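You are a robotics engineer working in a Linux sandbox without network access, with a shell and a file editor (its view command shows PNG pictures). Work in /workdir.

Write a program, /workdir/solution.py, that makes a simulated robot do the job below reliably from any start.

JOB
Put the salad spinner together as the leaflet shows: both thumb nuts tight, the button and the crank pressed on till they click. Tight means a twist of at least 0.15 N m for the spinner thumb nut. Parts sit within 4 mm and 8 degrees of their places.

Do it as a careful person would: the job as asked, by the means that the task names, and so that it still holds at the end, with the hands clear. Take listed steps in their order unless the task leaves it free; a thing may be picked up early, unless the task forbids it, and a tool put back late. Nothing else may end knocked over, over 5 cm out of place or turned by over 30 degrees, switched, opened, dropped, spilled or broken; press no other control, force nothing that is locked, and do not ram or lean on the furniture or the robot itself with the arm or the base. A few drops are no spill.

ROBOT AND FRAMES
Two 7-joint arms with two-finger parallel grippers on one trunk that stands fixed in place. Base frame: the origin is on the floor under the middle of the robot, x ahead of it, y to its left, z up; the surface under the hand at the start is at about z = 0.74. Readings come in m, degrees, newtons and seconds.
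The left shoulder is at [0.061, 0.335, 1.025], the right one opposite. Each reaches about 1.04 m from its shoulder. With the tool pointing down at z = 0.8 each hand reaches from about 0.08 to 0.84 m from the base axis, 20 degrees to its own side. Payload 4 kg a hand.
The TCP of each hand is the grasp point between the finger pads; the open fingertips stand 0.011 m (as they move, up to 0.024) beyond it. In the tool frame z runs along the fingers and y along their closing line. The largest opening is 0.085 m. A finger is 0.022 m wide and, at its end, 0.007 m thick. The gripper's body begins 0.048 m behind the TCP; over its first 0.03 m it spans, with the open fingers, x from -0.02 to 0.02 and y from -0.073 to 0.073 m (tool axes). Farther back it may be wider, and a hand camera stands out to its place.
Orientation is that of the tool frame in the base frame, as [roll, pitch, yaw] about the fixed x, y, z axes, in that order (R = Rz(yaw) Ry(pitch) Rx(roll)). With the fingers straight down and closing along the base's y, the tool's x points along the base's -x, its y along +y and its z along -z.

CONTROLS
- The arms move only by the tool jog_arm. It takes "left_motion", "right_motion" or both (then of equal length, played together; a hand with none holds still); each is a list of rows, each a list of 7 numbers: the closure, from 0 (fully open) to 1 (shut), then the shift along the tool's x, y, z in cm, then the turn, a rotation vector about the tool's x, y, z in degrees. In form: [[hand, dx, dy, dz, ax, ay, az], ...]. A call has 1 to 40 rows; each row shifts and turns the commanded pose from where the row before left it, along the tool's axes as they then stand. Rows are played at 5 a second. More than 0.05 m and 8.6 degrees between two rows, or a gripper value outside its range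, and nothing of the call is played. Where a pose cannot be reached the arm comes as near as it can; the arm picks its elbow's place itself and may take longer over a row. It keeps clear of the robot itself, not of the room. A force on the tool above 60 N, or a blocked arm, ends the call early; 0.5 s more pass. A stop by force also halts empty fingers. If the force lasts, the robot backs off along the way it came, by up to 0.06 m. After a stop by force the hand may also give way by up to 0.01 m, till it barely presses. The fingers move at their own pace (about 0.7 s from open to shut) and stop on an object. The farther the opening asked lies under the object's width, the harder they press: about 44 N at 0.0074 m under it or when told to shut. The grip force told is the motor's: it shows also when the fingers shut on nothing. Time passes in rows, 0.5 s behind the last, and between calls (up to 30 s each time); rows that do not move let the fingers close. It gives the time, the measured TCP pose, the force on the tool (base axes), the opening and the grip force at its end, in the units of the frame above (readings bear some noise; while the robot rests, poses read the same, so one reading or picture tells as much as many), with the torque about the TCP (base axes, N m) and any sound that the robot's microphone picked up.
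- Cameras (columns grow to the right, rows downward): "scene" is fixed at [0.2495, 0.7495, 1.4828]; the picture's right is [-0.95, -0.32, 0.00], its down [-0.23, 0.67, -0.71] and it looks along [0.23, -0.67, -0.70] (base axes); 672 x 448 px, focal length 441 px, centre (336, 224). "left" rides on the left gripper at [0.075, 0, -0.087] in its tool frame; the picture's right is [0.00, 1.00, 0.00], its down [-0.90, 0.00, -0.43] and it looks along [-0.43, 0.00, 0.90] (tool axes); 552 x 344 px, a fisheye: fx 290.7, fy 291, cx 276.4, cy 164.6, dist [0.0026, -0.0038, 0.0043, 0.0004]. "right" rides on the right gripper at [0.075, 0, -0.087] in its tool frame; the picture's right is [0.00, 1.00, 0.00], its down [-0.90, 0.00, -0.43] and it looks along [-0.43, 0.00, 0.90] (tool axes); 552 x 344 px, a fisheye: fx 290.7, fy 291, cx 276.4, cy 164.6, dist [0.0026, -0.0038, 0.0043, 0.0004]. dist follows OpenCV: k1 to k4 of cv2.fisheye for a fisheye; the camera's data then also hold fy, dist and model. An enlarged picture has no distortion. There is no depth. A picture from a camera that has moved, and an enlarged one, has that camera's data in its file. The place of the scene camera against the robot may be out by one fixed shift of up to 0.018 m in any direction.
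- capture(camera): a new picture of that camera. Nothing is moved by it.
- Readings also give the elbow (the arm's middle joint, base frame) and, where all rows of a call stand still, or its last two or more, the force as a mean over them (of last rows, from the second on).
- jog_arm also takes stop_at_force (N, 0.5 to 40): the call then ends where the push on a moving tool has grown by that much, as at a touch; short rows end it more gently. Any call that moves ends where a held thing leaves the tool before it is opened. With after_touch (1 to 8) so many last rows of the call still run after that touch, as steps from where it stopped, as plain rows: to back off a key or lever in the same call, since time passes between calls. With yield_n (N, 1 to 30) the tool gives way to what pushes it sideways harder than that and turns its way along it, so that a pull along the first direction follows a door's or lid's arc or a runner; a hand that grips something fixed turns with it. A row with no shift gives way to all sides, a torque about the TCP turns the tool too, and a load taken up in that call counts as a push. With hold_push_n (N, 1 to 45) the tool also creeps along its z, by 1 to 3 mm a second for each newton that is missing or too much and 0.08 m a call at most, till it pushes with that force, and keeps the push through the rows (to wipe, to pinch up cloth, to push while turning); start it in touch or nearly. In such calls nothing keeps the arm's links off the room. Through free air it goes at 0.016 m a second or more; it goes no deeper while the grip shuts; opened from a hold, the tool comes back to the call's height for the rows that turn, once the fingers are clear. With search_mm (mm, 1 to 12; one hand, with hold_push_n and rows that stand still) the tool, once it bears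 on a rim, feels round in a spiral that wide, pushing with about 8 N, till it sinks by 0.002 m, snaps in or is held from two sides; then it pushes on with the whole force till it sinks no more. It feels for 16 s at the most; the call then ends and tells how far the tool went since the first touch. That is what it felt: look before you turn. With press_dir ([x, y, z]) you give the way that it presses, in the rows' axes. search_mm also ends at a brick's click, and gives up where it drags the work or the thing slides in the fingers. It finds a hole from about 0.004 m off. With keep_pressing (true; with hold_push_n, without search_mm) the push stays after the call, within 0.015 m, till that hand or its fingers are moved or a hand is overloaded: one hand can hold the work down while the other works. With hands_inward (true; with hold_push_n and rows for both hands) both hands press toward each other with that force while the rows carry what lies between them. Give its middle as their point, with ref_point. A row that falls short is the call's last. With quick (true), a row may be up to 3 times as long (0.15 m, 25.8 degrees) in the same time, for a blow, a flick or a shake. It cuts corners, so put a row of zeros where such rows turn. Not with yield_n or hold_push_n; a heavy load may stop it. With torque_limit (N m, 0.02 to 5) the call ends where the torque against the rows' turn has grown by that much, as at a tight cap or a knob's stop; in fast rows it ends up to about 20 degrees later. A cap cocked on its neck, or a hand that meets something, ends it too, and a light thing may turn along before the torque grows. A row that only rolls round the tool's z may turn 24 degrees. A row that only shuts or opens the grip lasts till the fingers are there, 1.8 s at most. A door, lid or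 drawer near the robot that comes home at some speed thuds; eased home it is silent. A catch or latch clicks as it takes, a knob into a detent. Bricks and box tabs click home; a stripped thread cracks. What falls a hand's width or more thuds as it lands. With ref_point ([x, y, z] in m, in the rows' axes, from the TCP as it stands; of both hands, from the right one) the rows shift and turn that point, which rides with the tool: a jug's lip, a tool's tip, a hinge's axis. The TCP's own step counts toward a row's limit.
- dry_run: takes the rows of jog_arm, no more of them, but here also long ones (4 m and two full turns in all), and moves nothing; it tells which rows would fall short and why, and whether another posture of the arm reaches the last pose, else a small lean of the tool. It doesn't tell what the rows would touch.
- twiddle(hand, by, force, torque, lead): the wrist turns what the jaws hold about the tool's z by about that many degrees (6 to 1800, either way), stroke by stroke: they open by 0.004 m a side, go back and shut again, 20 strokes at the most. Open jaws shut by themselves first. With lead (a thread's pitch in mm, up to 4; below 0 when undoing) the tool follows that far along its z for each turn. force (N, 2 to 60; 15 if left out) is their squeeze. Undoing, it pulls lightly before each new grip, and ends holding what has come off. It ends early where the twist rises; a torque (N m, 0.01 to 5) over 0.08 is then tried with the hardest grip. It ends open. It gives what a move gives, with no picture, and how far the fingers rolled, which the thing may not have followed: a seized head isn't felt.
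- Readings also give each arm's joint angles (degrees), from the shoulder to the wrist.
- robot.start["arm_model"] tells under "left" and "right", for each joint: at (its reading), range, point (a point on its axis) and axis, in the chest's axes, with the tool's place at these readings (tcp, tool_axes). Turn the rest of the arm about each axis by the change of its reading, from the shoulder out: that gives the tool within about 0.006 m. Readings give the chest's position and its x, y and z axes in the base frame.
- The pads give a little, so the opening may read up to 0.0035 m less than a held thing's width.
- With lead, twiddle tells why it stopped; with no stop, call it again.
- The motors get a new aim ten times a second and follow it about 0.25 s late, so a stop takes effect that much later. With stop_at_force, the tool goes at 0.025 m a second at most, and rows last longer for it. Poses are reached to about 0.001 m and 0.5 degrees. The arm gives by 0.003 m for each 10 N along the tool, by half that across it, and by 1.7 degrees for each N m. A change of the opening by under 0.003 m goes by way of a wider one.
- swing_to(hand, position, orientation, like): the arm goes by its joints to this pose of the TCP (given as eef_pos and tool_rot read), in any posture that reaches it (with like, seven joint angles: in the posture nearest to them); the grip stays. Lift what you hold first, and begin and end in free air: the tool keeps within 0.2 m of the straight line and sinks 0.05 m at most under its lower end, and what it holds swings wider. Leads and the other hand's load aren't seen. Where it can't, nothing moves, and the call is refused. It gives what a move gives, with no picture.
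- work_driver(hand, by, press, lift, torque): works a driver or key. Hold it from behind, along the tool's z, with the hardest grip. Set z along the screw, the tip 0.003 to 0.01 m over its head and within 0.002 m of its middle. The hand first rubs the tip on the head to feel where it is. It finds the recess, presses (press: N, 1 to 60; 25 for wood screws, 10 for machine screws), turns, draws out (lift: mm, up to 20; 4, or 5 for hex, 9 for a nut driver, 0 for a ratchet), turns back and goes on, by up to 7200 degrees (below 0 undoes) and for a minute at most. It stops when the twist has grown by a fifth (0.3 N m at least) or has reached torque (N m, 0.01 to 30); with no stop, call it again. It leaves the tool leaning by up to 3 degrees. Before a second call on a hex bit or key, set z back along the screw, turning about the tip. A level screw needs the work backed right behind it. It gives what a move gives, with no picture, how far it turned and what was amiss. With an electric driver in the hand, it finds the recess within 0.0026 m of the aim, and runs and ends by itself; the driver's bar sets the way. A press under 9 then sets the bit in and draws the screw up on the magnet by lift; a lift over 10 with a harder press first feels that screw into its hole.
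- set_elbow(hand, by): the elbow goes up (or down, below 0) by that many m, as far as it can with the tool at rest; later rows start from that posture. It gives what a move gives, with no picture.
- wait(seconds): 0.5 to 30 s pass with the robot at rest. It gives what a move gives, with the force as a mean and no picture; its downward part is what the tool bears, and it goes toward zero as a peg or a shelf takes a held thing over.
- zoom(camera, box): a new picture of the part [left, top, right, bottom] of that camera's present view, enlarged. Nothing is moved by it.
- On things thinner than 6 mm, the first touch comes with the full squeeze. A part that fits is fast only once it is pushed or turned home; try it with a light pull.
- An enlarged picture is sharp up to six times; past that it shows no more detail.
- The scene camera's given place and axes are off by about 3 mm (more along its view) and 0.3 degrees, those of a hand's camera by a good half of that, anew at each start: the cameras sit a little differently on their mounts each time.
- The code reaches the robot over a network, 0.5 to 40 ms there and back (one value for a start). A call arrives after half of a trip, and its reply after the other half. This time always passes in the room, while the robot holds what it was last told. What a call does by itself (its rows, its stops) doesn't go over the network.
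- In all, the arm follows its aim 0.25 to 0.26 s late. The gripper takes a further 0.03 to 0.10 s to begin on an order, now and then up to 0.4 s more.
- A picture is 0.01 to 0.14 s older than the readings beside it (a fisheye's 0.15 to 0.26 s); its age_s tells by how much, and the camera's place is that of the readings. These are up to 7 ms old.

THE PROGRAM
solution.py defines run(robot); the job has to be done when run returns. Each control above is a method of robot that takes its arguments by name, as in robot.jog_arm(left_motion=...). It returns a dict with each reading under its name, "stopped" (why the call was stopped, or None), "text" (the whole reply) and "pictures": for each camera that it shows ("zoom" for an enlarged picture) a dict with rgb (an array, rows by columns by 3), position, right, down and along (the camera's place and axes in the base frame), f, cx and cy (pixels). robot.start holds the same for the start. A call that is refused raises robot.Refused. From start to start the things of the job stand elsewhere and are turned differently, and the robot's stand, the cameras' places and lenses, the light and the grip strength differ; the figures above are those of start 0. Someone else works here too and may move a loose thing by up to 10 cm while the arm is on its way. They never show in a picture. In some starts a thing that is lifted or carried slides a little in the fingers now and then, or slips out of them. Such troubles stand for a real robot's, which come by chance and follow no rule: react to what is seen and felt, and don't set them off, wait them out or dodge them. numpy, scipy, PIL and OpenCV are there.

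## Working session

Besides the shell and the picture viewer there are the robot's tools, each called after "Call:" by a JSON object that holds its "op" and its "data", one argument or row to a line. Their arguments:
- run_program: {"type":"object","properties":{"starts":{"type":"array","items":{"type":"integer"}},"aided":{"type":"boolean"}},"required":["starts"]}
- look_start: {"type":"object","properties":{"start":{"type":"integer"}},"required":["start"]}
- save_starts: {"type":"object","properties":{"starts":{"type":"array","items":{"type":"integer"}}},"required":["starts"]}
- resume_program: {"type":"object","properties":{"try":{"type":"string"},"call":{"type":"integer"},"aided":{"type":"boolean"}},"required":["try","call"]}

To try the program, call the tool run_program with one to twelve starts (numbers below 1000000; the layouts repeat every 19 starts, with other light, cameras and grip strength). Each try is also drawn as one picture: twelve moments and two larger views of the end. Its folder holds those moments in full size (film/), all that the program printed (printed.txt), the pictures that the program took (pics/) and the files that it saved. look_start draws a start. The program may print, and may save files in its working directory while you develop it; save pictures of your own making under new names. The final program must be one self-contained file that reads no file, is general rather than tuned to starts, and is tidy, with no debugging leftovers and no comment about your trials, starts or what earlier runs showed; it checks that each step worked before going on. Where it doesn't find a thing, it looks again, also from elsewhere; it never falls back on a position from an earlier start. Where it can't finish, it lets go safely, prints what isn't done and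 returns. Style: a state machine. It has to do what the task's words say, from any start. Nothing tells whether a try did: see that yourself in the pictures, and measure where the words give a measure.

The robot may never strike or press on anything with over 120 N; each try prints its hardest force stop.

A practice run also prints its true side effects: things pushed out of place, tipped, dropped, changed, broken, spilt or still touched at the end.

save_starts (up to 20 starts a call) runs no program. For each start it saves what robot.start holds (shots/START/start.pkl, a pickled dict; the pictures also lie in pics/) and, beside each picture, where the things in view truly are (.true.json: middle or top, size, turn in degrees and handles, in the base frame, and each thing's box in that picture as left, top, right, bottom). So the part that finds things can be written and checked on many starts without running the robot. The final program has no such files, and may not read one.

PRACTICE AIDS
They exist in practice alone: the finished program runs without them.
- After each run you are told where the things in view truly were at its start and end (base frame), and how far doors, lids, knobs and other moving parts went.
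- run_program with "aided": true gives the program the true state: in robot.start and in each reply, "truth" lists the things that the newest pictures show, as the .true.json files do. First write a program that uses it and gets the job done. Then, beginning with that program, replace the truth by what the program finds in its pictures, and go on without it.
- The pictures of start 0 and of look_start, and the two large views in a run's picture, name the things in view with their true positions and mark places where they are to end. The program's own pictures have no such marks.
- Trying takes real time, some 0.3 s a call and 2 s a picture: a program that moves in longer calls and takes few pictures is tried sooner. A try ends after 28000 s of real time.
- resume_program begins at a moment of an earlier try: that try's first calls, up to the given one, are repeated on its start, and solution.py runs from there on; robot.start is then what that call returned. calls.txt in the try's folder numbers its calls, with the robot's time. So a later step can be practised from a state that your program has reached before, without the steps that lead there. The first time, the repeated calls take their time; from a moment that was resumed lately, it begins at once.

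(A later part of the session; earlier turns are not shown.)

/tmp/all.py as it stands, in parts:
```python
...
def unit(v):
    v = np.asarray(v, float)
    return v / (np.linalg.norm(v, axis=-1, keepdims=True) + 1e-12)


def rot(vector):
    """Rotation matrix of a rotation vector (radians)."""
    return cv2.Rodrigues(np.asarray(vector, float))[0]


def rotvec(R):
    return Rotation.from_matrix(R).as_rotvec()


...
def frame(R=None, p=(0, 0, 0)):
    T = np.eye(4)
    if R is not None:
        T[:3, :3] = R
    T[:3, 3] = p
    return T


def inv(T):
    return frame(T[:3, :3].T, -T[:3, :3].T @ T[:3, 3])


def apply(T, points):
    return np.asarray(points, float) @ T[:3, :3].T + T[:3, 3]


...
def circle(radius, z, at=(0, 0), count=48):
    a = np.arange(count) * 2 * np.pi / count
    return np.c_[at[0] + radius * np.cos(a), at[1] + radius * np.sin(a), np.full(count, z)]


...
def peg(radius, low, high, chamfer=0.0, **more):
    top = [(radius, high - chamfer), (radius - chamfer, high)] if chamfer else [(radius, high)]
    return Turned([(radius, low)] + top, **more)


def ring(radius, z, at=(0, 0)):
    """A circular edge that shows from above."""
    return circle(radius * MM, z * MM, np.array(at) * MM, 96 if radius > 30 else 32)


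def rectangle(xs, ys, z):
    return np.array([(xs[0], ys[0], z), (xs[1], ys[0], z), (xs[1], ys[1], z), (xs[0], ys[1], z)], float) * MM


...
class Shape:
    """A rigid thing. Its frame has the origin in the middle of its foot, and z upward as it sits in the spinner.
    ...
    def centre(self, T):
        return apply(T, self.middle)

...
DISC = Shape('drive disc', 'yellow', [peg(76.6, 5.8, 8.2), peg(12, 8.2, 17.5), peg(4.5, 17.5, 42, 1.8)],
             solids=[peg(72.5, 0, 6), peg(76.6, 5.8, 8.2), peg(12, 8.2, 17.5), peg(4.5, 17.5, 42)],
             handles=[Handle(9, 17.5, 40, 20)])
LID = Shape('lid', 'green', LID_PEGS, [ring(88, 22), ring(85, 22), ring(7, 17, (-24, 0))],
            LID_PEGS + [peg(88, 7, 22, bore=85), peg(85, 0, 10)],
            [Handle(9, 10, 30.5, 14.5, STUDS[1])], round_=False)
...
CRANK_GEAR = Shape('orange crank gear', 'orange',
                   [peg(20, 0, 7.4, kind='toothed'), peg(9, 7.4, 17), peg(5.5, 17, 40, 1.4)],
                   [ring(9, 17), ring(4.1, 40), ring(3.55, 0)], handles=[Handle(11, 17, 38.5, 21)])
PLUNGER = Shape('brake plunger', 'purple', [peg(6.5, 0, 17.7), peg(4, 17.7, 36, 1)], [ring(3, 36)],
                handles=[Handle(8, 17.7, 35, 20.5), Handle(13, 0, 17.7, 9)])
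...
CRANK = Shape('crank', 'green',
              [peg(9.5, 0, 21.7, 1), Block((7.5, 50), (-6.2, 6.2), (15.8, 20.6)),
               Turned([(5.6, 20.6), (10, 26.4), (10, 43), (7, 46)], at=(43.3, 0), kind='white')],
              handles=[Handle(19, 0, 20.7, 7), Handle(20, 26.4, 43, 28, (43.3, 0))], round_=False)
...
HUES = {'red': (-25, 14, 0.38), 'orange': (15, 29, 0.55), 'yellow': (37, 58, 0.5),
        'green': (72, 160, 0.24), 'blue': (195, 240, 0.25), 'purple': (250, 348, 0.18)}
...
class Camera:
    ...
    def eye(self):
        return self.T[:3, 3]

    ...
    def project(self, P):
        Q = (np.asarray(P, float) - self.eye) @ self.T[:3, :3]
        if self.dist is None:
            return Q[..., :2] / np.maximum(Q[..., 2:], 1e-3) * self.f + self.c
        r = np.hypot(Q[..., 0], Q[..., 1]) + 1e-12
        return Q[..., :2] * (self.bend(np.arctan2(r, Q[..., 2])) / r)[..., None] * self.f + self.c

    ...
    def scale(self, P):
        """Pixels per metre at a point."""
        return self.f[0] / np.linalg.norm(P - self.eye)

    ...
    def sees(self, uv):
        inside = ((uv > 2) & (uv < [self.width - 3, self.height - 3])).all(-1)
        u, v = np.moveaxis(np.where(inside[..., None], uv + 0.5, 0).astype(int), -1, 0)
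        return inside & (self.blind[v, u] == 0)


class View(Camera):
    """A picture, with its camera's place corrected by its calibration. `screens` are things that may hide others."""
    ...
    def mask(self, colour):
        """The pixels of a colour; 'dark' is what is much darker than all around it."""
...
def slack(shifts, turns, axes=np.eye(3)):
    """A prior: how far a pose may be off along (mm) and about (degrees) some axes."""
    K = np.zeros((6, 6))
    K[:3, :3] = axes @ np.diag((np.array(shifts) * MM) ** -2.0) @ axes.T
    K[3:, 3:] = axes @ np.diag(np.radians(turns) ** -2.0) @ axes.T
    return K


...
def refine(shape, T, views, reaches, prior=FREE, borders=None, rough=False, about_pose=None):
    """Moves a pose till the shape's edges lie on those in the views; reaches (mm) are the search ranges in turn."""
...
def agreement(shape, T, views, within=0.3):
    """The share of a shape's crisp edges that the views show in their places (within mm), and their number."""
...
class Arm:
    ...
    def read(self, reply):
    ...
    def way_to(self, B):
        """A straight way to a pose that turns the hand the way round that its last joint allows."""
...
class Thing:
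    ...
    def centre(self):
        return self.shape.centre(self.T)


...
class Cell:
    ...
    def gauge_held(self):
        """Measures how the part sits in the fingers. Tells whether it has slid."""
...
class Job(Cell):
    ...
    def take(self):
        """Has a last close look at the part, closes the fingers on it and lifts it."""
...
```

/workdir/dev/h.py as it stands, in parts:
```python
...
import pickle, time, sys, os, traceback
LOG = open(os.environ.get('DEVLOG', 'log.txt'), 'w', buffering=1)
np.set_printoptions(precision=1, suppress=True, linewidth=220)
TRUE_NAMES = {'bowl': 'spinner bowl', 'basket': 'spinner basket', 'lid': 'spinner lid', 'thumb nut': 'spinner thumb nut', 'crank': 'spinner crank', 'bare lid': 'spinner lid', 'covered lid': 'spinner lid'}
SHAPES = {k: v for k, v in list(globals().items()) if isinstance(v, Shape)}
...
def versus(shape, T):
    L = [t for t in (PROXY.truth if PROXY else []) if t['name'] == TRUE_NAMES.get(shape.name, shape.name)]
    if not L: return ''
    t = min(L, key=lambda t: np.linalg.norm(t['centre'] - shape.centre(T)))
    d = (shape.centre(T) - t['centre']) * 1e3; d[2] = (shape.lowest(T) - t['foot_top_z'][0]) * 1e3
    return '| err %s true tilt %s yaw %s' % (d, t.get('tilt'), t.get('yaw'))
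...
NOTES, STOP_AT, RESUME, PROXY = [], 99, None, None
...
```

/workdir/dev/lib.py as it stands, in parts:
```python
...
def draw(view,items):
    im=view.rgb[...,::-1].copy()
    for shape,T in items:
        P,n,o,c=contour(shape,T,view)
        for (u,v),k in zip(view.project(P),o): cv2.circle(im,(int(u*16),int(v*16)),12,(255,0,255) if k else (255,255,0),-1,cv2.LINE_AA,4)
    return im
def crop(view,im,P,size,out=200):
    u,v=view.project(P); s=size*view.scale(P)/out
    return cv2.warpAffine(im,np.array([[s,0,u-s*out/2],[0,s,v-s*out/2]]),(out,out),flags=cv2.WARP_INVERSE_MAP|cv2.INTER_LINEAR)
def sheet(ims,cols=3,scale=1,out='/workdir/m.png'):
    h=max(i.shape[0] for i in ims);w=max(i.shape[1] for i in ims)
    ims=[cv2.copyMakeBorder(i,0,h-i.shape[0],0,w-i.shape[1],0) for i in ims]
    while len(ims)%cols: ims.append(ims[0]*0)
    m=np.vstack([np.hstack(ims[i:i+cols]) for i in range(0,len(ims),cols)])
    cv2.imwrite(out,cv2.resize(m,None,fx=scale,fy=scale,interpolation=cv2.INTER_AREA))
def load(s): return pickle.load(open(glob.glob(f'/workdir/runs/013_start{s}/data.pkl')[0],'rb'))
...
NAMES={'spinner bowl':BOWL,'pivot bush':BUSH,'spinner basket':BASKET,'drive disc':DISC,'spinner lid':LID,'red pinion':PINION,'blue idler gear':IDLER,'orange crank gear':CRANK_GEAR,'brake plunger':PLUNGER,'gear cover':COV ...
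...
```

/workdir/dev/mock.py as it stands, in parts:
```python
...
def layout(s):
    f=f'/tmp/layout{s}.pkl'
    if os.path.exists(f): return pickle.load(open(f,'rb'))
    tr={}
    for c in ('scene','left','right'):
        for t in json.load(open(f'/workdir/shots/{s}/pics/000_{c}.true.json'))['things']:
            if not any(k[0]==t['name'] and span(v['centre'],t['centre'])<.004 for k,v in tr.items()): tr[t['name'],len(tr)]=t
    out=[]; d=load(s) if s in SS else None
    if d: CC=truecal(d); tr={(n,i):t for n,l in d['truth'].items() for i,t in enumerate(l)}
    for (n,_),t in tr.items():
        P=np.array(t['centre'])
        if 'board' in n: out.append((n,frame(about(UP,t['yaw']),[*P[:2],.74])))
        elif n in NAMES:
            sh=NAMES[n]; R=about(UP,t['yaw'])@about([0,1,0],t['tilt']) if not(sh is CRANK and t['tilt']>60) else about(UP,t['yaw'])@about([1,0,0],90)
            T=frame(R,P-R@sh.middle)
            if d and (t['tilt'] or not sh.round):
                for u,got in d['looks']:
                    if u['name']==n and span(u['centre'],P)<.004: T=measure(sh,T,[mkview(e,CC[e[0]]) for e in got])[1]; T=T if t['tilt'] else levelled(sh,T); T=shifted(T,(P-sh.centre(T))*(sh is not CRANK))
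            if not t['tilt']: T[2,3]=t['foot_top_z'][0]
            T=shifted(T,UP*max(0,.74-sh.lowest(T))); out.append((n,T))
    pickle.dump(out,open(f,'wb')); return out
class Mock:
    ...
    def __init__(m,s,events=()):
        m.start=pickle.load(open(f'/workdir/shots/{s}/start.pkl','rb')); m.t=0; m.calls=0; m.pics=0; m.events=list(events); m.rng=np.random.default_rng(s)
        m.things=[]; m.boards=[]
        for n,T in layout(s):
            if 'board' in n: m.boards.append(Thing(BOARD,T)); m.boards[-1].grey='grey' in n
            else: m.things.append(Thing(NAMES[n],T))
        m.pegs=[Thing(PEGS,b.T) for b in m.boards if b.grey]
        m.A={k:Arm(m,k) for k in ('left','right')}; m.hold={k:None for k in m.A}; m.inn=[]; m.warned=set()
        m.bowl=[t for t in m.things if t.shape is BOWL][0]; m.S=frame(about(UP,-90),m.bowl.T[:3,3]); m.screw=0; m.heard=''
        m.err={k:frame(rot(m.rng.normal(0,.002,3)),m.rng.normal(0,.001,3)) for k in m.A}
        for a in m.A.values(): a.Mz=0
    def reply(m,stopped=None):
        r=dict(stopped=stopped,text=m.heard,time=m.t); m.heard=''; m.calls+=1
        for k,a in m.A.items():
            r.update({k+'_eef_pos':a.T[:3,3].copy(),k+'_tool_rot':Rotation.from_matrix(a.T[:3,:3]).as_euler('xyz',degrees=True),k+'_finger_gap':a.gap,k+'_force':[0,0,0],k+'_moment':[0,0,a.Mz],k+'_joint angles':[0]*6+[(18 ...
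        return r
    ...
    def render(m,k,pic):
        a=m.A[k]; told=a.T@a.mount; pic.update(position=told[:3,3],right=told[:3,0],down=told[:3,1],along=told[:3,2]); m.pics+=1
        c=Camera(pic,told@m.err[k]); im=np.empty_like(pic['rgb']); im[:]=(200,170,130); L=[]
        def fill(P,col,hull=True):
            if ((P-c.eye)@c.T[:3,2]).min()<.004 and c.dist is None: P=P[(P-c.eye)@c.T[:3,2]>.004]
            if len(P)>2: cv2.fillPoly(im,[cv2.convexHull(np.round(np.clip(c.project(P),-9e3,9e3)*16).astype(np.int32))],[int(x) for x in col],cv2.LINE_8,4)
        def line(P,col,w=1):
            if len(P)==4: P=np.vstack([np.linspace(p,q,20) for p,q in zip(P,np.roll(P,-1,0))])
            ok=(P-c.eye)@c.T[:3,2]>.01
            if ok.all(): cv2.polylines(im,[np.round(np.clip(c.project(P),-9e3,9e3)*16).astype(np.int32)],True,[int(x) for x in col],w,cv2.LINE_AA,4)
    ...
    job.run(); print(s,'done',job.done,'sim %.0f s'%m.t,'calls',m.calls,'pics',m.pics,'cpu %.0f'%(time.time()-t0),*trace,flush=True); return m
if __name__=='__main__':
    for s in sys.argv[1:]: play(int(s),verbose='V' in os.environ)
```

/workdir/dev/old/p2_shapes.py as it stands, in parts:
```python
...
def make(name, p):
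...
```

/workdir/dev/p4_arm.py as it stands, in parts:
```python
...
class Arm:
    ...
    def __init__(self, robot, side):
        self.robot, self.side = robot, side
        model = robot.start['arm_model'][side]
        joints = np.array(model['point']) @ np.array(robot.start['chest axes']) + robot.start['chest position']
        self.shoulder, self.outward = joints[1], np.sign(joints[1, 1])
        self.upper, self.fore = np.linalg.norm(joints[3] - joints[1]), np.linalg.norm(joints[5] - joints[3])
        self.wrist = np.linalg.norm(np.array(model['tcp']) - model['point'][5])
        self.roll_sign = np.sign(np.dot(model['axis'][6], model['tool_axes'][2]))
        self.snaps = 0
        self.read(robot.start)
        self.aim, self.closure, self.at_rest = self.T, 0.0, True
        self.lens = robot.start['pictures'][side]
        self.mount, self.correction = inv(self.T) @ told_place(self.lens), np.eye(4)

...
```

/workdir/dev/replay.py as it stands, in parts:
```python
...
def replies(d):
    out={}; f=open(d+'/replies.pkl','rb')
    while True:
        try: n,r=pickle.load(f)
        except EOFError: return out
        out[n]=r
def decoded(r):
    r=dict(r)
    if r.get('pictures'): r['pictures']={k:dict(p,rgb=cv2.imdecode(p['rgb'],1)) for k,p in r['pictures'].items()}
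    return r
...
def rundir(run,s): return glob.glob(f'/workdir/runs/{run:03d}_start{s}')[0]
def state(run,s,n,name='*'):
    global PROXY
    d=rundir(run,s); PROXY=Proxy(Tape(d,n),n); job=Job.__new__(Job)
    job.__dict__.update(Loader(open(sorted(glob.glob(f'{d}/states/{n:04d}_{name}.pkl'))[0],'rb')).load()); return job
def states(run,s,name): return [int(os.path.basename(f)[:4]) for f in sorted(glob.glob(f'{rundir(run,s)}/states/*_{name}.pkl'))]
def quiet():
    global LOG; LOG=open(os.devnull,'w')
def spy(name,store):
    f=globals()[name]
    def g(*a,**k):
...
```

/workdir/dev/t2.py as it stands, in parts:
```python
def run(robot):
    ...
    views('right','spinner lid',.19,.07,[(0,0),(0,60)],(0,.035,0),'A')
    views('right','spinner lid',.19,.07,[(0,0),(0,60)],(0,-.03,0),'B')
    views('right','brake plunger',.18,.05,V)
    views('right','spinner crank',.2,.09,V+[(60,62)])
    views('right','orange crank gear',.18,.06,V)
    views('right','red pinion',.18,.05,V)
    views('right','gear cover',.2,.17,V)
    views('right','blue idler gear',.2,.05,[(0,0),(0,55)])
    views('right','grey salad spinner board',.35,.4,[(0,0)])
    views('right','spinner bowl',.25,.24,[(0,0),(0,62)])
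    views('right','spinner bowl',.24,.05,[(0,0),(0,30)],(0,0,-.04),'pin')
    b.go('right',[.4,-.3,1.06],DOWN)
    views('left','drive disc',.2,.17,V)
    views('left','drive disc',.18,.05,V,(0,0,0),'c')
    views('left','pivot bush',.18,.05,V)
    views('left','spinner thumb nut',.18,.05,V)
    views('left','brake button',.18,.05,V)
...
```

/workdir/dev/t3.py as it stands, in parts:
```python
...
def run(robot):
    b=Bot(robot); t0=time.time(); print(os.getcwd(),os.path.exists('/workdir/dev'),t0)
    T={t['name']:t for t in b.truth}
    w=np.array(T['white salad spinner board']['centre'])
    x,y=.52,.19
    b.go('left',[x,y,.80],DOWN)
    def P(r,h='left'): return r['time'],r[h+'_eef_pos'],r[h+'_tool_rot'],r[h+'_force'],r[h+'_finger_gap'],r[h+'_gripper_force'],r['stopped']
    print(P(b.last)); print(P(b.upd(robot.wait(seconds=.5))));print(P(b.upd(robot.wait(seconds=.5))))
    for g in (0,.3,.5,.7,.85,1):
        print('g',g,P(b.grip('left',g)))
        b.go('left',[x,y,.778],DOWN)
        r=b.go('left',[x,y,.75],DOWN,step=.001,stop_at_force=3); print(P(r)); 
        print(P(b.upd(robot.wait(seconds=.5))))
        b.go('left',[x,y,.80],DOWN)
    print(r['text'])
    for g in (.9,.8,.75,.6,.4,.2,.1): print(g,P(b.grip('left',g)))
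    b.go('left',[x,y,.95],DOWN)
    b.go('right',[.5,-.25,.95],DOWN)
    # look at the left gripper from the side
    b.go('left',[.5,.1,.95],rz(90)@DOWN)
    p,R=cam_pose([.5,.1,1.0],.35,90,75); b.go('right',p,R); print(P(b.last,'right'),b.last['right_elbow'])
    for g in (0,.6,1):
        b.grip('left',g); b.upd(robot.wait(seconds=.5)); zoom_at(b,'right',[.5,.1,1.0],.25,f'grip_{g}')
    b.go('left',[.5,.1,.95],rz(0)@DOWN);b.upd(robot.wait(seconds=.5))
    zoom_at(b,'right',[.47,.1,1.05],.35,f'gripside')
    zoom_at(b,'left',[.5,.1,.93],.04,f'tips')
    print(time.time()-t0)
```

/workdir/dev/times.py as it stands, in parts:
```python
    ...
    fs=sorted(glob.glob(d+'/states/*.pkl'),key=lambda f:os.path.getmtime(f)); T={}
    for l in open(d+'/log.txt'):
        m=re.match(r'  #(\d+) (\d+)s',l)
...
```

```bash
cd /workdir/dev; cat > /tmp/w1.py <<'EOF'
from replay import *
ims=[]
for s in range(19):
    st=pickle.load(open(f'/workdir/shots/{s}/start.pkl','rb')); p=st['pictures']['scene']
    tr={t['name']:t for c in ('scene','left','right') for t in json.load(open(f'/workdir/shots/{s}/pics/000_{c}.true.json'))['things']}
    g=tr.get('grey salad spinner board',{}).get('centre'); b=tr['spinner bowl']['centre']
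    print(s,'cam',np.round(p['position'],2).tolist(),'bowl',b[:2],'grey',g and g[:2],'relbow',np.round(st['right_elbow'][1],2),end=' | ')
    if s in (0,1,2,3,4,5,8,9,10,12,14,17): im=cv2.resize(p['rgb'][...,::-1],(336,224)); cv2.putText(im,str(s),(4,18),0,.6,(0,0,255),2); ims.append(im)
sheet(ims,4)
EOF
./py /tmp/w1.py
```

```text
0 cam [0.25, 0.75, 1.48] bowl [0.384, -0.075] grey [0.471, -0.345] relbow -0.43 | 1 cam [0.14, -0.17, 1.88] bowl [0.588, -0.072] grey [0.57, -0.338] relbow -0.42 | 2 cam [-0.06, -0.38, 1.57] bowl [0.503, 0.13] grey [0.471, -0.145] relbow -0.27 | 3 cam [0.1, 0.81, 1.47] bowl [0.544, 0.027] grey [0.471, -0.245] relbow -0.28 | 4 cam [0.16, -0.02, 1.89] bowl [0.405, 0.009] grey [0.471, -0.245] relbow -0.41 | 5 cam [0.19, -0.23, 1.86] bowl [0.507, -0.018] grey [0.471, -0.295] relbow -0.53 | 6 cam [0.21, -0.0, 1.93] bowl [0.513, -0.028] grey [0.471, -0.295] relbow -0.48 | 7 cam [-0.01, -0.14, 1.88] bowl [0.425, -0.131] grey [0.421, -0.395] relbow -0.48 | 8 cam [0.25, -0.23, 1.89] bowl [0.519, -0.115] grey [0.521, -0.395] relbow -0.36 | 9 cam [-0.21, -0.53, 1.67] bowl [0.455, -0.023] grey [0.421, -0.295] relbow -0.49 | 10 cam [-0.3, 0.78, 2.29] bowl [0.502, -0.027] grey [0.471, -0.295] relbow -0.34 | 11 cam [0.05, -0.11, 1.85] bowl [0.415, -0.033] grey [0.421, -0.295] relbow -0.47 | 12 cam [-0.0, 1.08, 1.6] bowl [0.431, -0.031] grey [0.419, -0.3] relbow -0.35 | 13 cam [0.06, -0.17, 1.84] bowl [0.48, -0.077] grey [0.521, -0.345] relbow -0.48 | 14 cam [0.01, -0.07, 1.87] bowl [0.473, -0.013] grey [0.421, -0.295] relbow -0.46 | 15 cam [-0.03, 0.82, 1.4] bowl [0.531, 0.037] grey [0.471, -0.245] relbow -0.35 | 16 cam [-0.24, 0.36, 1.64] bowl [0.486, -0.067] grey [0.421, -0.345] relbow -0.21 | 17 cam [0.09, -0.11, 1.82] bowl [0.471, 0.035] grey [0.414, -0.24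] relbow -0.38 | 18 cam [0.09, -0.04, 1.86] bowl [0.441, 0.018] grey [0.421, -0.245] relbow -0.36 | 
```

View /workdir/m.png

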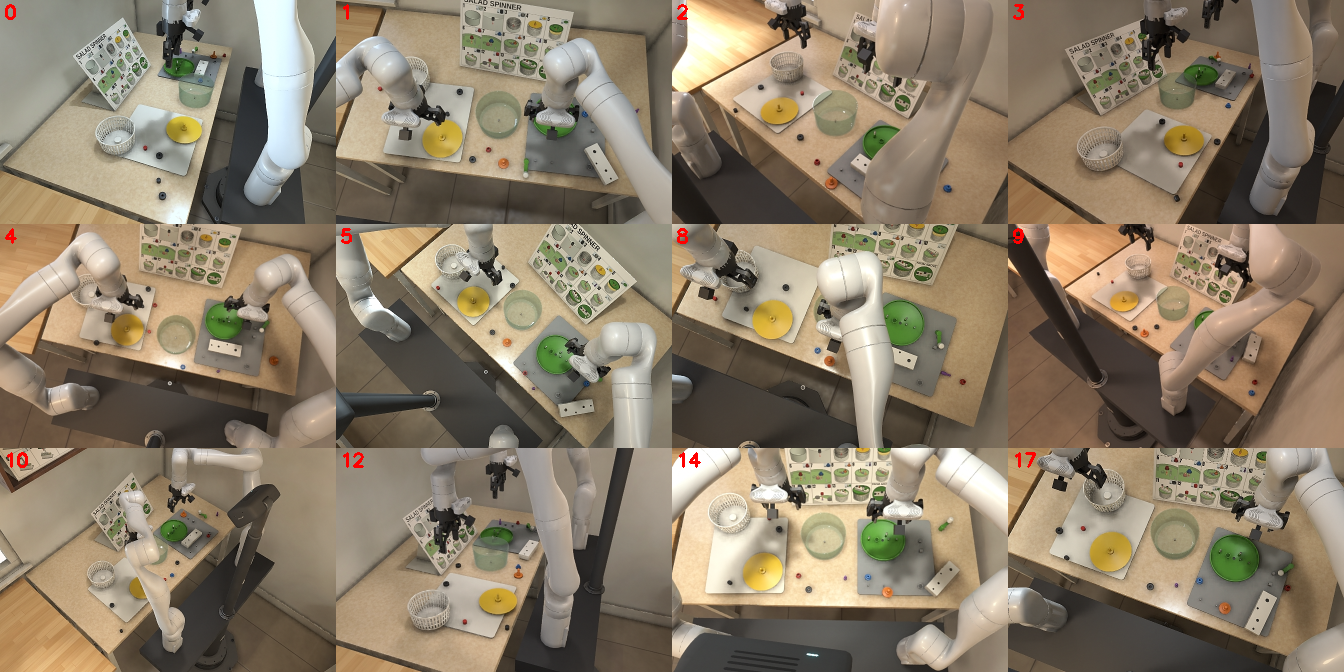

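```bash
cd /workdir/dev; cat > /tmp/k1.py <<'EOF'
from replay import *
import re
quiet()
class Kin:
    def __init__(s,st,side):
        m=st['arm_model'][side]; s.q0=np.radians(m['at']); C=frame(np.array(st['chest axes']).T,st['chest position'])
        s.P=apply(C,m['point']); s.A=unit(np.array(m['axis'])@C[:3,:3].T); s.T=C@frame(np.array(m['tool_axes']).T,m['tcp']); s.rng=np.radians(m['range'])
    def fk(s,q):
        G=np.eye(4); P=[];A=[]
        for p,a,d in zip(s.P,s.A,q-s.q0):
            P.append(apply(G,p)); A.append(G[:3,:3]@a); R=rot(a*d); G=G@frame(R,p-R@p)
        T=G@s.T; P=np.array(P);A=np.array(A)
        return T,np.vstack([np.cross(A,T[:3,3]-P).T,A.T]),P[3]
    def go(s,q,T,w):
        for _ in range(4):
            C,J,e=s.fk(q); d=np.r_[T[:3,3]-C[:3,3],rotvec(T[:3,:3]@C[:3,:3].T)]
            q=q+w*(np.linalg.pinv(J*w)@d)
        return q
if __name__=='__main__':
  rows=[]
  for s in (0,2,3):
    R=replies(rundir(15,s)); job=state(15,s,0); st=R[0]
    L={int(m[1]):l for l in open(rundir(15,s)+'/log.txt') if (m:=re.match(r'  #(\d+) ',l))}
    for a in job.arms:
        K=Kin(st,a.side); q=K.q0; a.read(st); a.aim=a.T
        for n,r in R.items():
            if 'left_elbow' not in r or n==0: continue
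            q1=np.radians(r[a.side+'_joint angles']); A=a.T; w0=a.winding; a.read(r); B=a.T
            if np.abs(A-B).max()>.05 and 'jog' in L[n] and not r['stopped'] and 'reach' not in r['text'] and len(rows)<2000:
                a.aim=A; w1=a.winding; a.winding=w0; way=a.way_to(B); a.winding=w1; T0=K.fk(q)[0]; off=inv(A)@T0
                rows.append((K,q,q1,[T@off for T in way[1:]],n,s,a.side))
            q=q1
  rows=rows[::3]
  for w in ([1]*7,[1,1,1,1,2,2,2],[1,1,1,1,1,1,.5],[.5,.5,1,1,1,1,1]):
    E=[]
    for K,q,q1,way,n,s,side in rows:
        p=q
        for T in way: p=K.go(p,T,np.array(w,float))
        E.append(np.linalg.norm(K.fk(p)[2]-K.fk(q1)[2]))
    print(w,len(E),np.percentile(E,[50,75,90,100])*1e3)
    if w==[1]*7: E0=E
  for i in np.argsort(E0)[-8:]:
    K,q,q1,way,n,s,side=rows[i]; p=q
    for T in way: p=K.go(p,T,np.ones(7))
    print(s,side,n,np.degrees(q).round(),'true',np.degrees(q1).round(),'pred',np.degrees(p).round())
EOF
./py /tmp/k1.py 2>&1 | tr -d '\0' | sed 's/\. / /g; s/ \+/ /g'
```

```text
[1, 1, 1, 1, 1, 1, 1] 153 [ 1.6 4.2 183.2 298.2]
[1, 1, 1, 1, 2, 2, 2] 153 [ 13.1 33.8 315.3 412.6]
[1, 1, 1, 1, 1, 1, 0.5] 153 [ 25.4 59.5 113.7 250.6]
[0.5, 0.5, 1, 1, 1, 1, 1] 153 [ 21.3 43.3 246.9 329.9]
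2 left 759 [ 64 56 82 90 -56 83 -37.] true [ -5 44 -51 88 36 66 57.] pred [ 51 38 44 90 -29 64 111.]
2 left 521 [ 56 44 67 98 -43 69 -42.] true [-20 48 -67 95 46 69 47.] pred [ 33 30 24 97 -15 55 100.]
2 left 766 [ -5 44 -51 88 36 66 57.] true [ 64 56 81 90 -56 83 -36.] pred [ 19 34 -8 88 5 58 -86.]
2 left 751 [ -4 44 -51 87 36 67 58.] true [ 64 56 82 90 -56 83 -36.] pred [ 19 34 -8 88 5 58 -86.]
2 left 781 [ -4 44 -51 87 36 66 57.] true [ 64 56 81 91 -56 82 -36.] pred [ 19 34 -8 89 5 57 -86.]
2 left 736 [ -4 44 -51 87 35 67 58.] true [ 64 56 82 90 -56 83 -36.] pred [ 19 34 -8 88 5 59 -86.]
2 left 491 [ 45 34 44 97 -26 60 -57.] true [-24 61 -87 95 62 85 35.] pred [17 29 -0 96 0 54 87.]
2 left 476 [ 45 34 43 97 -26 60 -58.] true [-24 62 -87 94 62 85 35.] pred [17 29 -0 96 0 55 87.]
```

```bash
cd /workdir/dev; sed -i "s#^LOG = open(os.environ.get('DEVLOG', 'log.txt'), 'w', buffering=1)#LOG = sys.stdout if 'DEVLOG' in os.environ else open('log.txt', 'w', buffering=1)#" h.py; cd ../runs;  grep "sightings drive\|sightings lid" 015_start0/log.txt | head -6 | sed 's/array//g; s/ \+/ /g' | cut -c1-200; cd ../dev; cat > /tmp/v2.py <<'EOF'
from replay import *
quiet()
R=replies(rundir(15,0)); ims=[]
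for n in (30,33,36,39):
    p=decoded(R[n])['pictures']['left']; v=View(p,np.eye(4)); im=p['rgb'][...,::-1].copy(); ims.append(im)
    if n in (30,39): ims.append(cv2.cvtColor(v.mask('yellow')*255,cv2.COLOR_GRAY2BGR))
sheet(ims,3,.7)
EOF
./py /tmp/v2.py
```

```text
 sightings drive disc [('0.51', ([371.8, 150.6, 761.5]))]
 sightings lid [('0.95', ([ 530.8, -296.5, 772.5])), ('0.95', ([ 530.8, -296.8, 772.6])), ('0.53', ([796. , 22.6, 848.7])), ('0.08', ([825.1, 36.1, 869.7]))]
 sightings drive disc []
 sightings lid [('0.95', ([ 534.3, -292.7, 772.3])), ('0.93', ([ 534.4, -290.7, 774.2])), ('0.61', ([802.3, 53.2, 845.8])), ('0.61', ([796.4, 56.6, 851.8]))]
 sightings drive disc [('0.67', ([378. , 137.6, 778.1])), ('0.64', ([374.3, 142.2, 769.2]))]
 sightings lid [('0.96', ([ 531.6, -294.8, 769.8])), ('0.96', ([ 531.6, -294.8, 769.7])), ('0.52', ([846. , 106.1, 775.8])), ('0.45', ([820.2, 52.2, 840.4]))]
```

View /workdir/m.png

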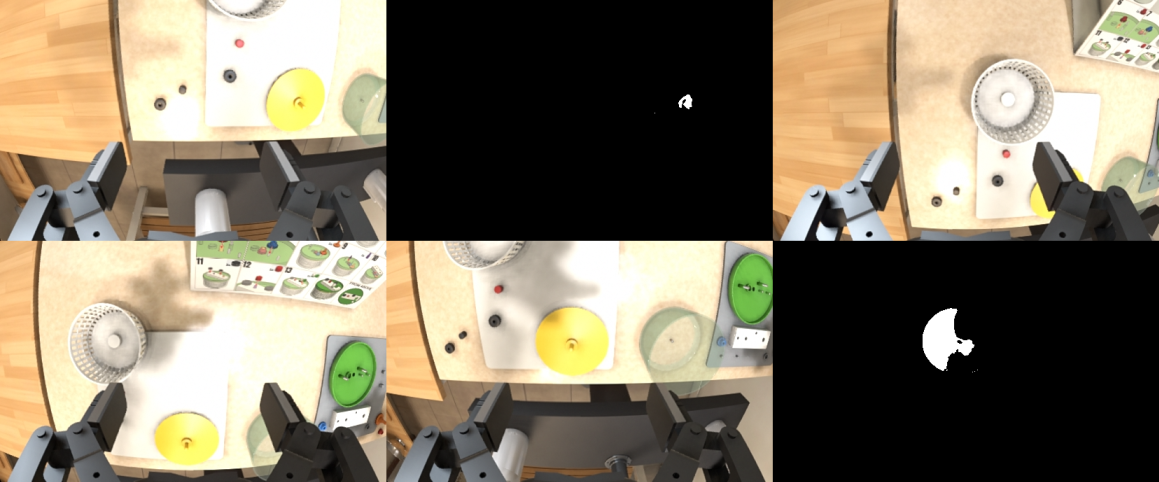

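Call:
{"op": "save_starts", "data": {
  "starts": [1000,1001,1002,1003,1004,1005,1006,1007,1008,1009,1010,1011,1012,1013,1014,1015,1016,1017,1018,1019]
}}

```text
shots/1000: start.pkl, pics/000_scene.true.json, pics/000_right.true.json, pics/000_left.true.json
shots/1001: start.pkl, pics/000_scene.true.json, pics/000_right.true.json, pics/000_left.true.json
shots/1002: start.pkl, pics/000_scene.true.json, pics/000_right.true.json, pics/000_left.true.json
shots/1003: start.pkl, pics/000_scene.true.json, pics/000_right.true.json, pics/000_left.true.json
shots/1004: start.pkl, pics/000_scene.true.json, pics/000_right.true.json, pics/000_left.true.json
shots/1005: start.pkl, pics/000_scene.true.json, pics/000_right.true.json, pics/000_left.true.json
shots/1006: start.pkl, pics/000_scene.true.json, pics/000_right.true.json, pics/000_left.true.json
shots/1007: start.pkl, pics/000_scene.true.json, pics/000_right.true.json, pics/000_left.true.json
shots/1008: start.pkl, pics/000_scene.true.json, pics/000_right.true.json, pics/000_left.true.json
shots/1009: start.pkl, pics/000_scene.true.json, pics/000_right.true.json, pics/000_left.true.json
shots/1010: start.pkl, pics/000_scene.true.json, pics/000_right.true.json, pics/000_left.true.json
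shots/1011: start.pkl, pics/000_scene.true.json, pics/000_right.true.json, pics/000_left.true.json
shots/1012: start.pkl, pics/000_scene.true.json, pics/000_right.true.json, pics/000_left.true.json
shots/1013: start.pkl, pics/000_scene.true.json, pics/000_right.true.json, pics/000_left.true.json
shots/1014: start.pkl, pics/000_scene.true.json, pics/000_right.true.json, pics/000_left.true.json
shots/1015: start.pkl, pics/000_scene.true.json, pics/000_right.true.json, pics/000_left.true.json
shots/1016: start.pkl, pics/000_scene.true.json, pics/000_right.true.json, pics/000_left.true.json
shots/1017: start.pkl, pics/000_scene.true.json, pics/000_right.true.json, pics/000_left.true.json
shots/1018: start.pkl, pics/000_scene.true.json, pics/000_right.true.json, pics/000_left.true.json
shots/1019: start.pkl, pics/000_scene.true.json, pics/000_right.true.json, pics/000_left.true.json
```

Call:
{"op": "save_starts", "data": {
  "starts": [1020,1021,1022,1023,1024,1025,1026,1027,1028,1029,1030,1031,1032,1033,1034,1035,1036,1037,1038,1039]
}}

```text
shots/1020: start.pkl, pics/000_scene.true.json, pics/000_right.true.json, pics/000_left.true.json
shots/1021: start.pkl, pics/000_scene.true.json, pics/000_right.true.json, pics/000_left.true.json
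shots/1022: start.pkl, pics/000_scene.true.json, pics/000_right.true.json, pics/000_left.true.json
shots/1023: start.pkl, pics/000_scene.true.json, pics/000_right.true.json, pics/000_left.true.json
shots/1024: start.pkl, pics/000_scene.true.json, pics/000_right.true.json, pics/000_left.true.json
shots/1025: start.pkl, pics/000_scene.true.json, pics/000_right.true.json, pics/000_left.true.json
shots/1026: start.pkl, pics/000_scene.true.json, pics/000_right.true.json, pics/000_left.true.json
shots/1027: start.pkl, pics/000_scene.true.json, pics/000_right.true.json, pics/000_left.true.json
shots/1028: start.pkl, pics/000_scene.true.json, pics/000_right.true.json, pics/000_left.true.json
shots/1029: start.pkl, pics/000_scene.true.json, pics/000_right.true.json, pics/000_left.true.json
shots/1030: start.pkl, pics/000_scene.true.json, pics/000_right.true.json, pics/000_left.true.json
shots/1031: start.pkl, pics/000_scene.true.json, pics/000_right.true.json, pics/000_left.true.json
shots/1032: start.pkl, pics/000_scene.true.json, pics/000_right.true.json, pics/000_left.true.json
shots/1033: start.pkl, pics/000_scene.true.json, pics/000_right.true.json, pics/000_left.true.json
shots/1034: start.pkl, pics/000_scene.true.json, pics/000_right.true.json, pics/000_left.true.json
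shots/1035: start.pkl, pics/000_scene.true.json, pics/000_right.true.json, pics/000_left.true.json
shots/1036: start.pkl, pics/000_scene.true.json, pics/000_right.true.json, pics/000_left.true.json
shots/1037: start.pkl, pics/000_scene.true.json, pics/000_right.true.json, pics/000_left.true.json
shots/1038: start.pkl, pics/000_scene.true.json, pics/000_right.true.json, pics/000_left.true.json
shots/1039: start.pkl, pics/000_scene.true.json, pics/000_right.true.json, pics/000_left.true.json
```

```bash
cd /workdir/dev; cat > /tmp/c1.py <<'EOF'
from replay import *
quiet()
def pics():
    for s in list(range(19))+list(range(1000,1040)):
        st=pickle.load(open(f'/workdir/shots/{s}/start.pkl','rb'))
        for c in ('left','right','scene'):
            yield (s,c),st['pictures'][c],json.load(open(f'/workdir/shots/{s}/pics/000_{c}.true.json'))['things']
    for s in (0,2,3,7):
        for n,r in replies(rundir(15,s)).items():
            if 0<n<50 and r.get('pictures'):
                for c,p in decoded(r)['pictures'].items(): yield (s,n),p,r['truth']
S=[]
for key,p,tr in pics():
    v=View(p,np.eye(4)); hsv=cv2.cvtColor(cv2.GaussianBlur(p['rgb'].astype(np.float32)/255,(0,0),.5),cv2.COLOR_RGB2HSV)
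    for t in tr:
        sh=NAMES.get(t['name'])
        if sh and sh.colour in HUES and sh is not CRANK and not t['tilt']:
            r={DISC:(30,60),LID:(65,78),CRANK_GEAR:(12,15),PLUNGER:(1,2)}.get(sh,(4.5,6)); z={DISC:8,LID:10,CRANK_GEAR:7,PLUNGER:15}.get(sh,sh.height*1e3-2)
            P=np.vstack([ring(q,z) for q in r])+[*t['centre'][:2],t['foot_top_z'][0]]; uv=v.project(P); uv=uv[v.sees(uv)]
            if len(uv)>30 and v.scale(P[0])*sh.size>12:
                x=hsv[uv[:,1].round().astype(int),uv[:,0].round().astype(int)]; x=x[np.argsort(x[:,1])[len(x)//2:]]
                S+=[(sh.colour,key,*e) for e in x[::max(len(x)//4,1)]]
    b=[t for t in tr if t['name']=='spinner bowl']
    if b:
        P=np.array([[x,y,.74] for x in np.linspace(-.15,.2,8) for y in (.62,.66,-.5,-.55)])+[*b[0]['centre'][:2],0]; uv=v.project(P); uv=uv[v.sees(uv)]
        S+=[('table',key,*hsv[int(b),int(a)]) for a,b in uv[::3]]
pickle.dump(S,open('/tmp/hs.pkl','wb'))
im=np.full((520,1200,3),255,np.uint8); C=dict(red=(0,0,220),orange=(0,130,255),yellow=(0,200,220),green=(0,160,0),blue=(220,80,0),purple=(180,0,160),table=(90,90,90))
X=lambda h:int(np.interp((h+30)%360-30,[-30,90,330],[0,720,1200])); Y=lambda s:int(500-s*490)
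for c,k,h,s,v in S: cv2.circle(im,(X(h),Y(s)),2 if k[1]!='scene' else 1,C[c],-1)
for c,(a,b,s) in HUES.items(): cv2.rectangle(im,(X(a),Y(s)),(X(min(b,329)),Y(1)),C[c],1)
for h in list(range(-20,91,10))+list(range(120,330,30)): cv2.putText(im,str(h),(X(h)-8,515),0,.4,(0,0,0))
for s in np.arange(0,1,.1): cv2.putText(im,'%.1f'%s,(0,Y(s)),0,.4,(0,0,0))
cv2.imwrite('/workdir/m.png',im)
EOF
./py /tmp/c1.py
```

```text
(no output)
```

View /workdir/m.png

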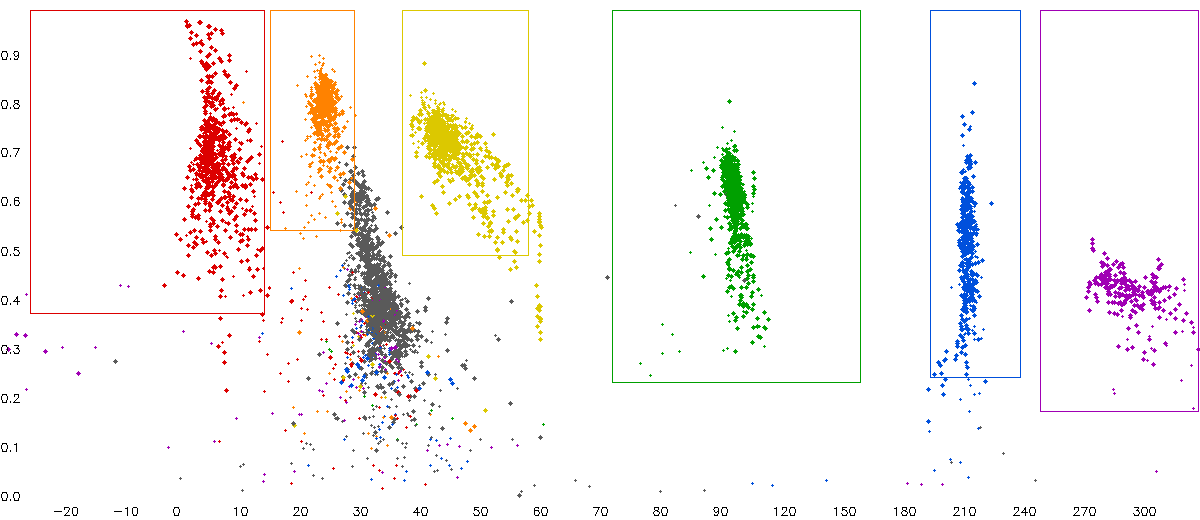

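```bash
cd /workdir/dev; ./seg 015_start7 '== 4 red pinion find' '== 4 red pinion put_down' | grep -v "jog_1 " | cut -c1-150 | head -16; echo; ./seg 015_start7 '== 5 blue idler gear find' '== 5 blue idler gear carry' | grep -v "jog_1 .*gap85" | cut -c1-150| head -18; echo;  ./seg 015_start7 '== 7 brake plunger find' 'TROUBLE' | tail -4; ./seg 015_start3 '== 7 brake plunger find' 'TROUBLE' | tail -4
```

```text
== 4 red pinion find call 214
 #215 336s r jog_3 [513.6 -52.4 1038.8] yaw-179.7 [-0. 0.3] F [-0.3 -0.6 0.3] gap84.8/0N 
 #218 340s r jog_6 [594.6 -253.5 1043.6] yaw-179.8 [-0.1 0.1] F [0.1 -0.5 0.] gap84.8/0N 
 measure[examine] q0.77 red pinion c[556.9 -152. 746.3] foot737.6 tilt0.0 yaw-9.4 | err [-1.1 -1. -2.4] tt 0 yaw -117.0
 measure[examine] q0.71 brake button c[558.3 -152. 746.4] foot752.6 tilt153.3 yaw8.6 | err [289.3 -352. -11.] tt 0 yaw -41.0
 plan_fitting None 26.0s
 plan_turning ('w', 0.015, 'gap', 0.028999999999999998, 'tcp', array([1.2, 0.7, 32.8]), 'lean 4', 'slant 4') 2.7s
== 4 red pinion take call 220
 #221 373s r jog_7 [560.9 -155.3 901.] yaw-159.6 [-1.3 3.3] F [0.3 0.7 0.7] gap28.5/0N 
 #222 378s r jog_20 s7 [561.4 -151.5 801.4] yaw-159.5 [-1.5 3.9] F [0.4 -0.3 0.3] gap28.5/0N 
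 [take] q0.91 red pinion c[556.1 -152.5 746.] foot737.3 tilt0.4 yaw-9.4 | err [-1.9 -1.5 -2.7] tt 0 yaw -117.0
 #225 380s r jog_3 s5.0 [558.7 -151.1 789.4] yaw-159.0 [-1.4 3.4] F [-0.4 -0.6 -0.5] gap28.5/0N 
 #226 383s r jog_10 s5.0 [557.3 -150.7 769.3] yaw-159.3 [-1. 3.3] F [0.5 0.1 0.3] gap28.5/0N 
 #228 385s r jog_5 [558.4 -151. 784.5] yaw-159.3 [-1. 3.3] F [-0.2 -0.7 -0.7] gap14.9/32N 
== 4 red pinion put_down call 228

== 5 blue idler gear find call 268
 #269 467s r jog_3 [396.3 -160.1 1042.3] yaw-180.0 [-0. 0.2] F [0. 0.2 -0.6] gap85.2/0N 
 #272 470s r jog_6 [311.4 -359.6 1039.7] yaw-180.0 [0.2 0.] F [0.5 -0.3 0.1] gap85.2/0N 
 measure[examine] q0.86 blue idler gear c[358.3 -264. 754.5] foot745.9 tilt0.0 yaw2.9 | err [-0.7 0. -2.1] tt 0 yaw 130.0
 plan_fitting ('w', 0.015, 'gap', 0.028999999999999998, 'tcp', array([-1.1, 3.1, 33.8]), 'lean 10', 'slant 10') 25.6s
== 5 blue idler gear take call 274
 #275 500s r jog_10 [360. -268.4 900.] yaw112.8 [9.1 4.1] F [0.4 -0.5 -0.6] gap28.6/0N 
 #276 504s r jog_18 s7 [359.9 -265.6 811.8] yaw112.9 [9.2 4.] F [0.3 0.5 -1.] gap28.6/0N 
 [take] q0.90 blue idler gear c[359. -263. 754.5] foot745.8 tilt1.7 yaw3.0 | err [-0. 1. -2.5] tt 0 yaw 130.0
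 #279 507s r jog_3 s5.0 [359. -262.1 799.4] yaw112.9 [7.8 3.5] F [-0.7 -0.4 -0.8] gap28.6/0N 
 #280 509s r jog_11 s5.0 [358.1 -259.7 778.7] yaw113.0 [7.6 4.] F [0. -0.4 -0.1] gap28.6/0N 
 #281 510s r jog_1 [358.1 -259.7 778.9] yaw113.0 [7.6 4.] F [0.5 -0.8 0.7] gap22.5/33N 
 TROUBLE 5 take the fingers did not close well on the blue idler gear
== 5 blue idler gear recover call 281
 #282 512s r jog_1 [357.5 -259.7 781.1] yaw113.0 [7.6 4.] F [0.6 0.5 0.1] gap31.1/0N 
 #283 513s r jog_3 [359.2 -263. 814.] yaw113.0 [7.6 4.] F [0.5 -0.7 0.4] gap31.1/0N 
== 5 blue idler gear prepare call 283
== 5 blue idler gear find call 283

 measure[examine] q0.84 brake plunger c[231.9 -247.9 744.] foot744.0 tilt89.8 yaw-89.8 | err [-1.1 0.1 0.5] tt 90 yaw 90.0
 plan_fitting None 0.1s
 plan_turning None 1.2s
 TROUBLE 7 find the brake plunger cannot be reached where it is
== 7 brake plunger find call 439
 #440 717s r jog_14 [223.2 -259.2 1038.4] yaw-179.5 [-0.1 -18.6] F [0. 0.8 -0.7] gap85.3/0N the right upper arm leant on something, up to 27 N stops so far: 1 STOP14 the 
 TROUBLE 7 find the right arm was stopped on its way
```

```bash
cd /workdir/dev; cat > /tmp/g1.py <<'EOF'
import replay; from replay import *
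quiet(); got=[]; spy('best_fit',got); D={}
for s in (0,2,3,7):
    for name in ('take','fit'):
        for n in states(15,s,name):
            job=state(15,s,n,name); got.clear()
            try: job.gauge_held() if name=='fit' else job.take()
            except Exception as e: pass
            if got and got[0][1][0]>.3:
                a,r=got[0]; sh=a[0]; T=a[1][0]
                L=[t for t in replay.PROXY.truth if t['name']==TRUE_NAMES.get(sh.name,sh.name)]
                if not L: continue
                t=min(L,key=lambda t:np.linalg.norm(t['centre']-sh.centre(T)))
                v=a[2][0]; v.__dict__.pop('tones',None)
                D.setdefault(sh.name,[]).append((s,name,T,r[1],t,dict(rgb=v.rgb,f=v.f[0],cx=v.c[0]+.5,cy=v.c[1]+.5,position=v.eye,right=v.T[:3,0],down=v.T[:3,1],along=v.T[:3,2]),v.blind))
pickle.dump(D,open('/tmp/close.pkl','wb')); print({k:len(v) for k,v in D.items()})
EOF
./py /tmp/g1.py
cat > /tmp/g2.py <<'EOF'
from replay import *
from scipy.optimize import minimize
quiet(); D=pickle.load(open('/tmp/close.pkl','rb'))
def views(name):
    out=[]
    for s,k,T0,T,t,p,blind in D[name]:
        if t['tilt']<3:
            v=View(p,np.eye(4)); v.blind=blind; out.append((v,T))
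    return out[:8]
def tune(name,make,p0,steps):
    V=views(name); p=np.array(p0,float); prior=slack((3,3,1),(1,1,1))
    def score(p):
        sh=make(*p); return np.mean([agreement(sh,refine(sh,T,[v],(1,.6,.4),prior),[v],.2)[0] for v,T in V])
    best=score(p); s0=best
    for f in (1,.5,.5):
        for i,st in enumerate(steps):
            for d in (st*f,-st*f):
                while st:
                    q=p.copy(); q[i]+=d; sc=score(q)
                    if sc>best+.001: best,p=sc,q
                    else: break
    print(name,'%.2f -> %.2f'%(s0,best),np.round(p,2).tolist(),flush=True); sh=make(*p)
    return [crop(v,draw(v,[(sh,S)]),sh.centre(S),min(sh.size*1.1,.2),300) for v,T in V[:2] for S in [refine(sh,T,[v],(1,.6,.4),prior)]]
ims=[]
ims+=tune('orange crank gear',lambda root,t,hub,hz,c,top:Shape('o','orange',[peg(20,0,t,kind='toothed'),peg(hub,t,hz),peg(5.5,hz,top,c)],[ring(hub,hz),ring(5.5-c,top),ring(root,t)]),[17.7,7.4,9,17,1.6,40],[.3,.4,.3,.5,.3,.4])
ims+=tune('blue idler gear',lambda root,t,hub,hz,b:Shape('o','blue',[peg(12,0,t,kind='toothed'),peg(hub,t,hz)],[ring(hub,hz),ring(b,hz),ring(root,t)]),[10,7.4,7.5,17.3,3.55],[.3,.4,0,.4,.2])
ims+=tune('thumb nut',lambda r,z,r2,b:Shape('o','dark',[peg(r,z,14)],[ring(r2,14),ring(b,14)]),[12.4,4,12.2,3.3],[.2,.5,.2,.2])
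ims+=tune('brake plunger',lambda r,z,c,top:Shape('o','purple',[peg(r,0,z),peg(4,z,top,c)],[ring(4-c,top),ring(r,z)]),[6.5,17.7,1,36],[.2,.6,.2,.4])
ims+=tune('pivot bush',lambda c,c2,h:Shape('o','dark',[peg(8,0,h,c)],[ring(8-c2,h)]),[1,1,16],[.3,.3,.3])
ims+=tune('basket',lambda r,z,h,hr:Shape('o',None,[peg(hr,2,h)],[ring(75.5,78),ring(73,78),ring(r,z),ring(hr,h)]),[62,2.5,17,14],[1,0,.5,.2])
sheet(ims,4)
EOF
time ./py /tmp/g2.py
```

```text
{'pivot bush': 9, 'basket': 9, 'drive disc': 8, 'lid': 8, 'red pinion': 10, 'blue idler gear': 9, 'orange crank gear': 8, 'brake plunger': 4, 'gear cover': 4, 'thumb nut': 13, 'brake button': 2, 'crank': 4}
orange crank gear 0.45 -> 0.62 [19.05, 6.8, 9.0, 18.0, 1.6, 39.8]
blue idler gear 0.69 -> 0.82 [10.9, 7.2, 7.5, 17.3, 3.65]
thumb nut 0.77 -> 0.85 [12.2, 3.0, 12.2, 3.5]
brake plunger 0.73 -> 0.73 [6.4, 17.7, 1.0, 36.0]
pivot bush 0.76 -> 0.79 [1.6, 1.0, 16.6]
basket 0.56 -> 0.56 [62.0, 2.5, 17.5, 14.0]
real	0m39.041s
user	0m37.156s
sys	0m0.521s
```

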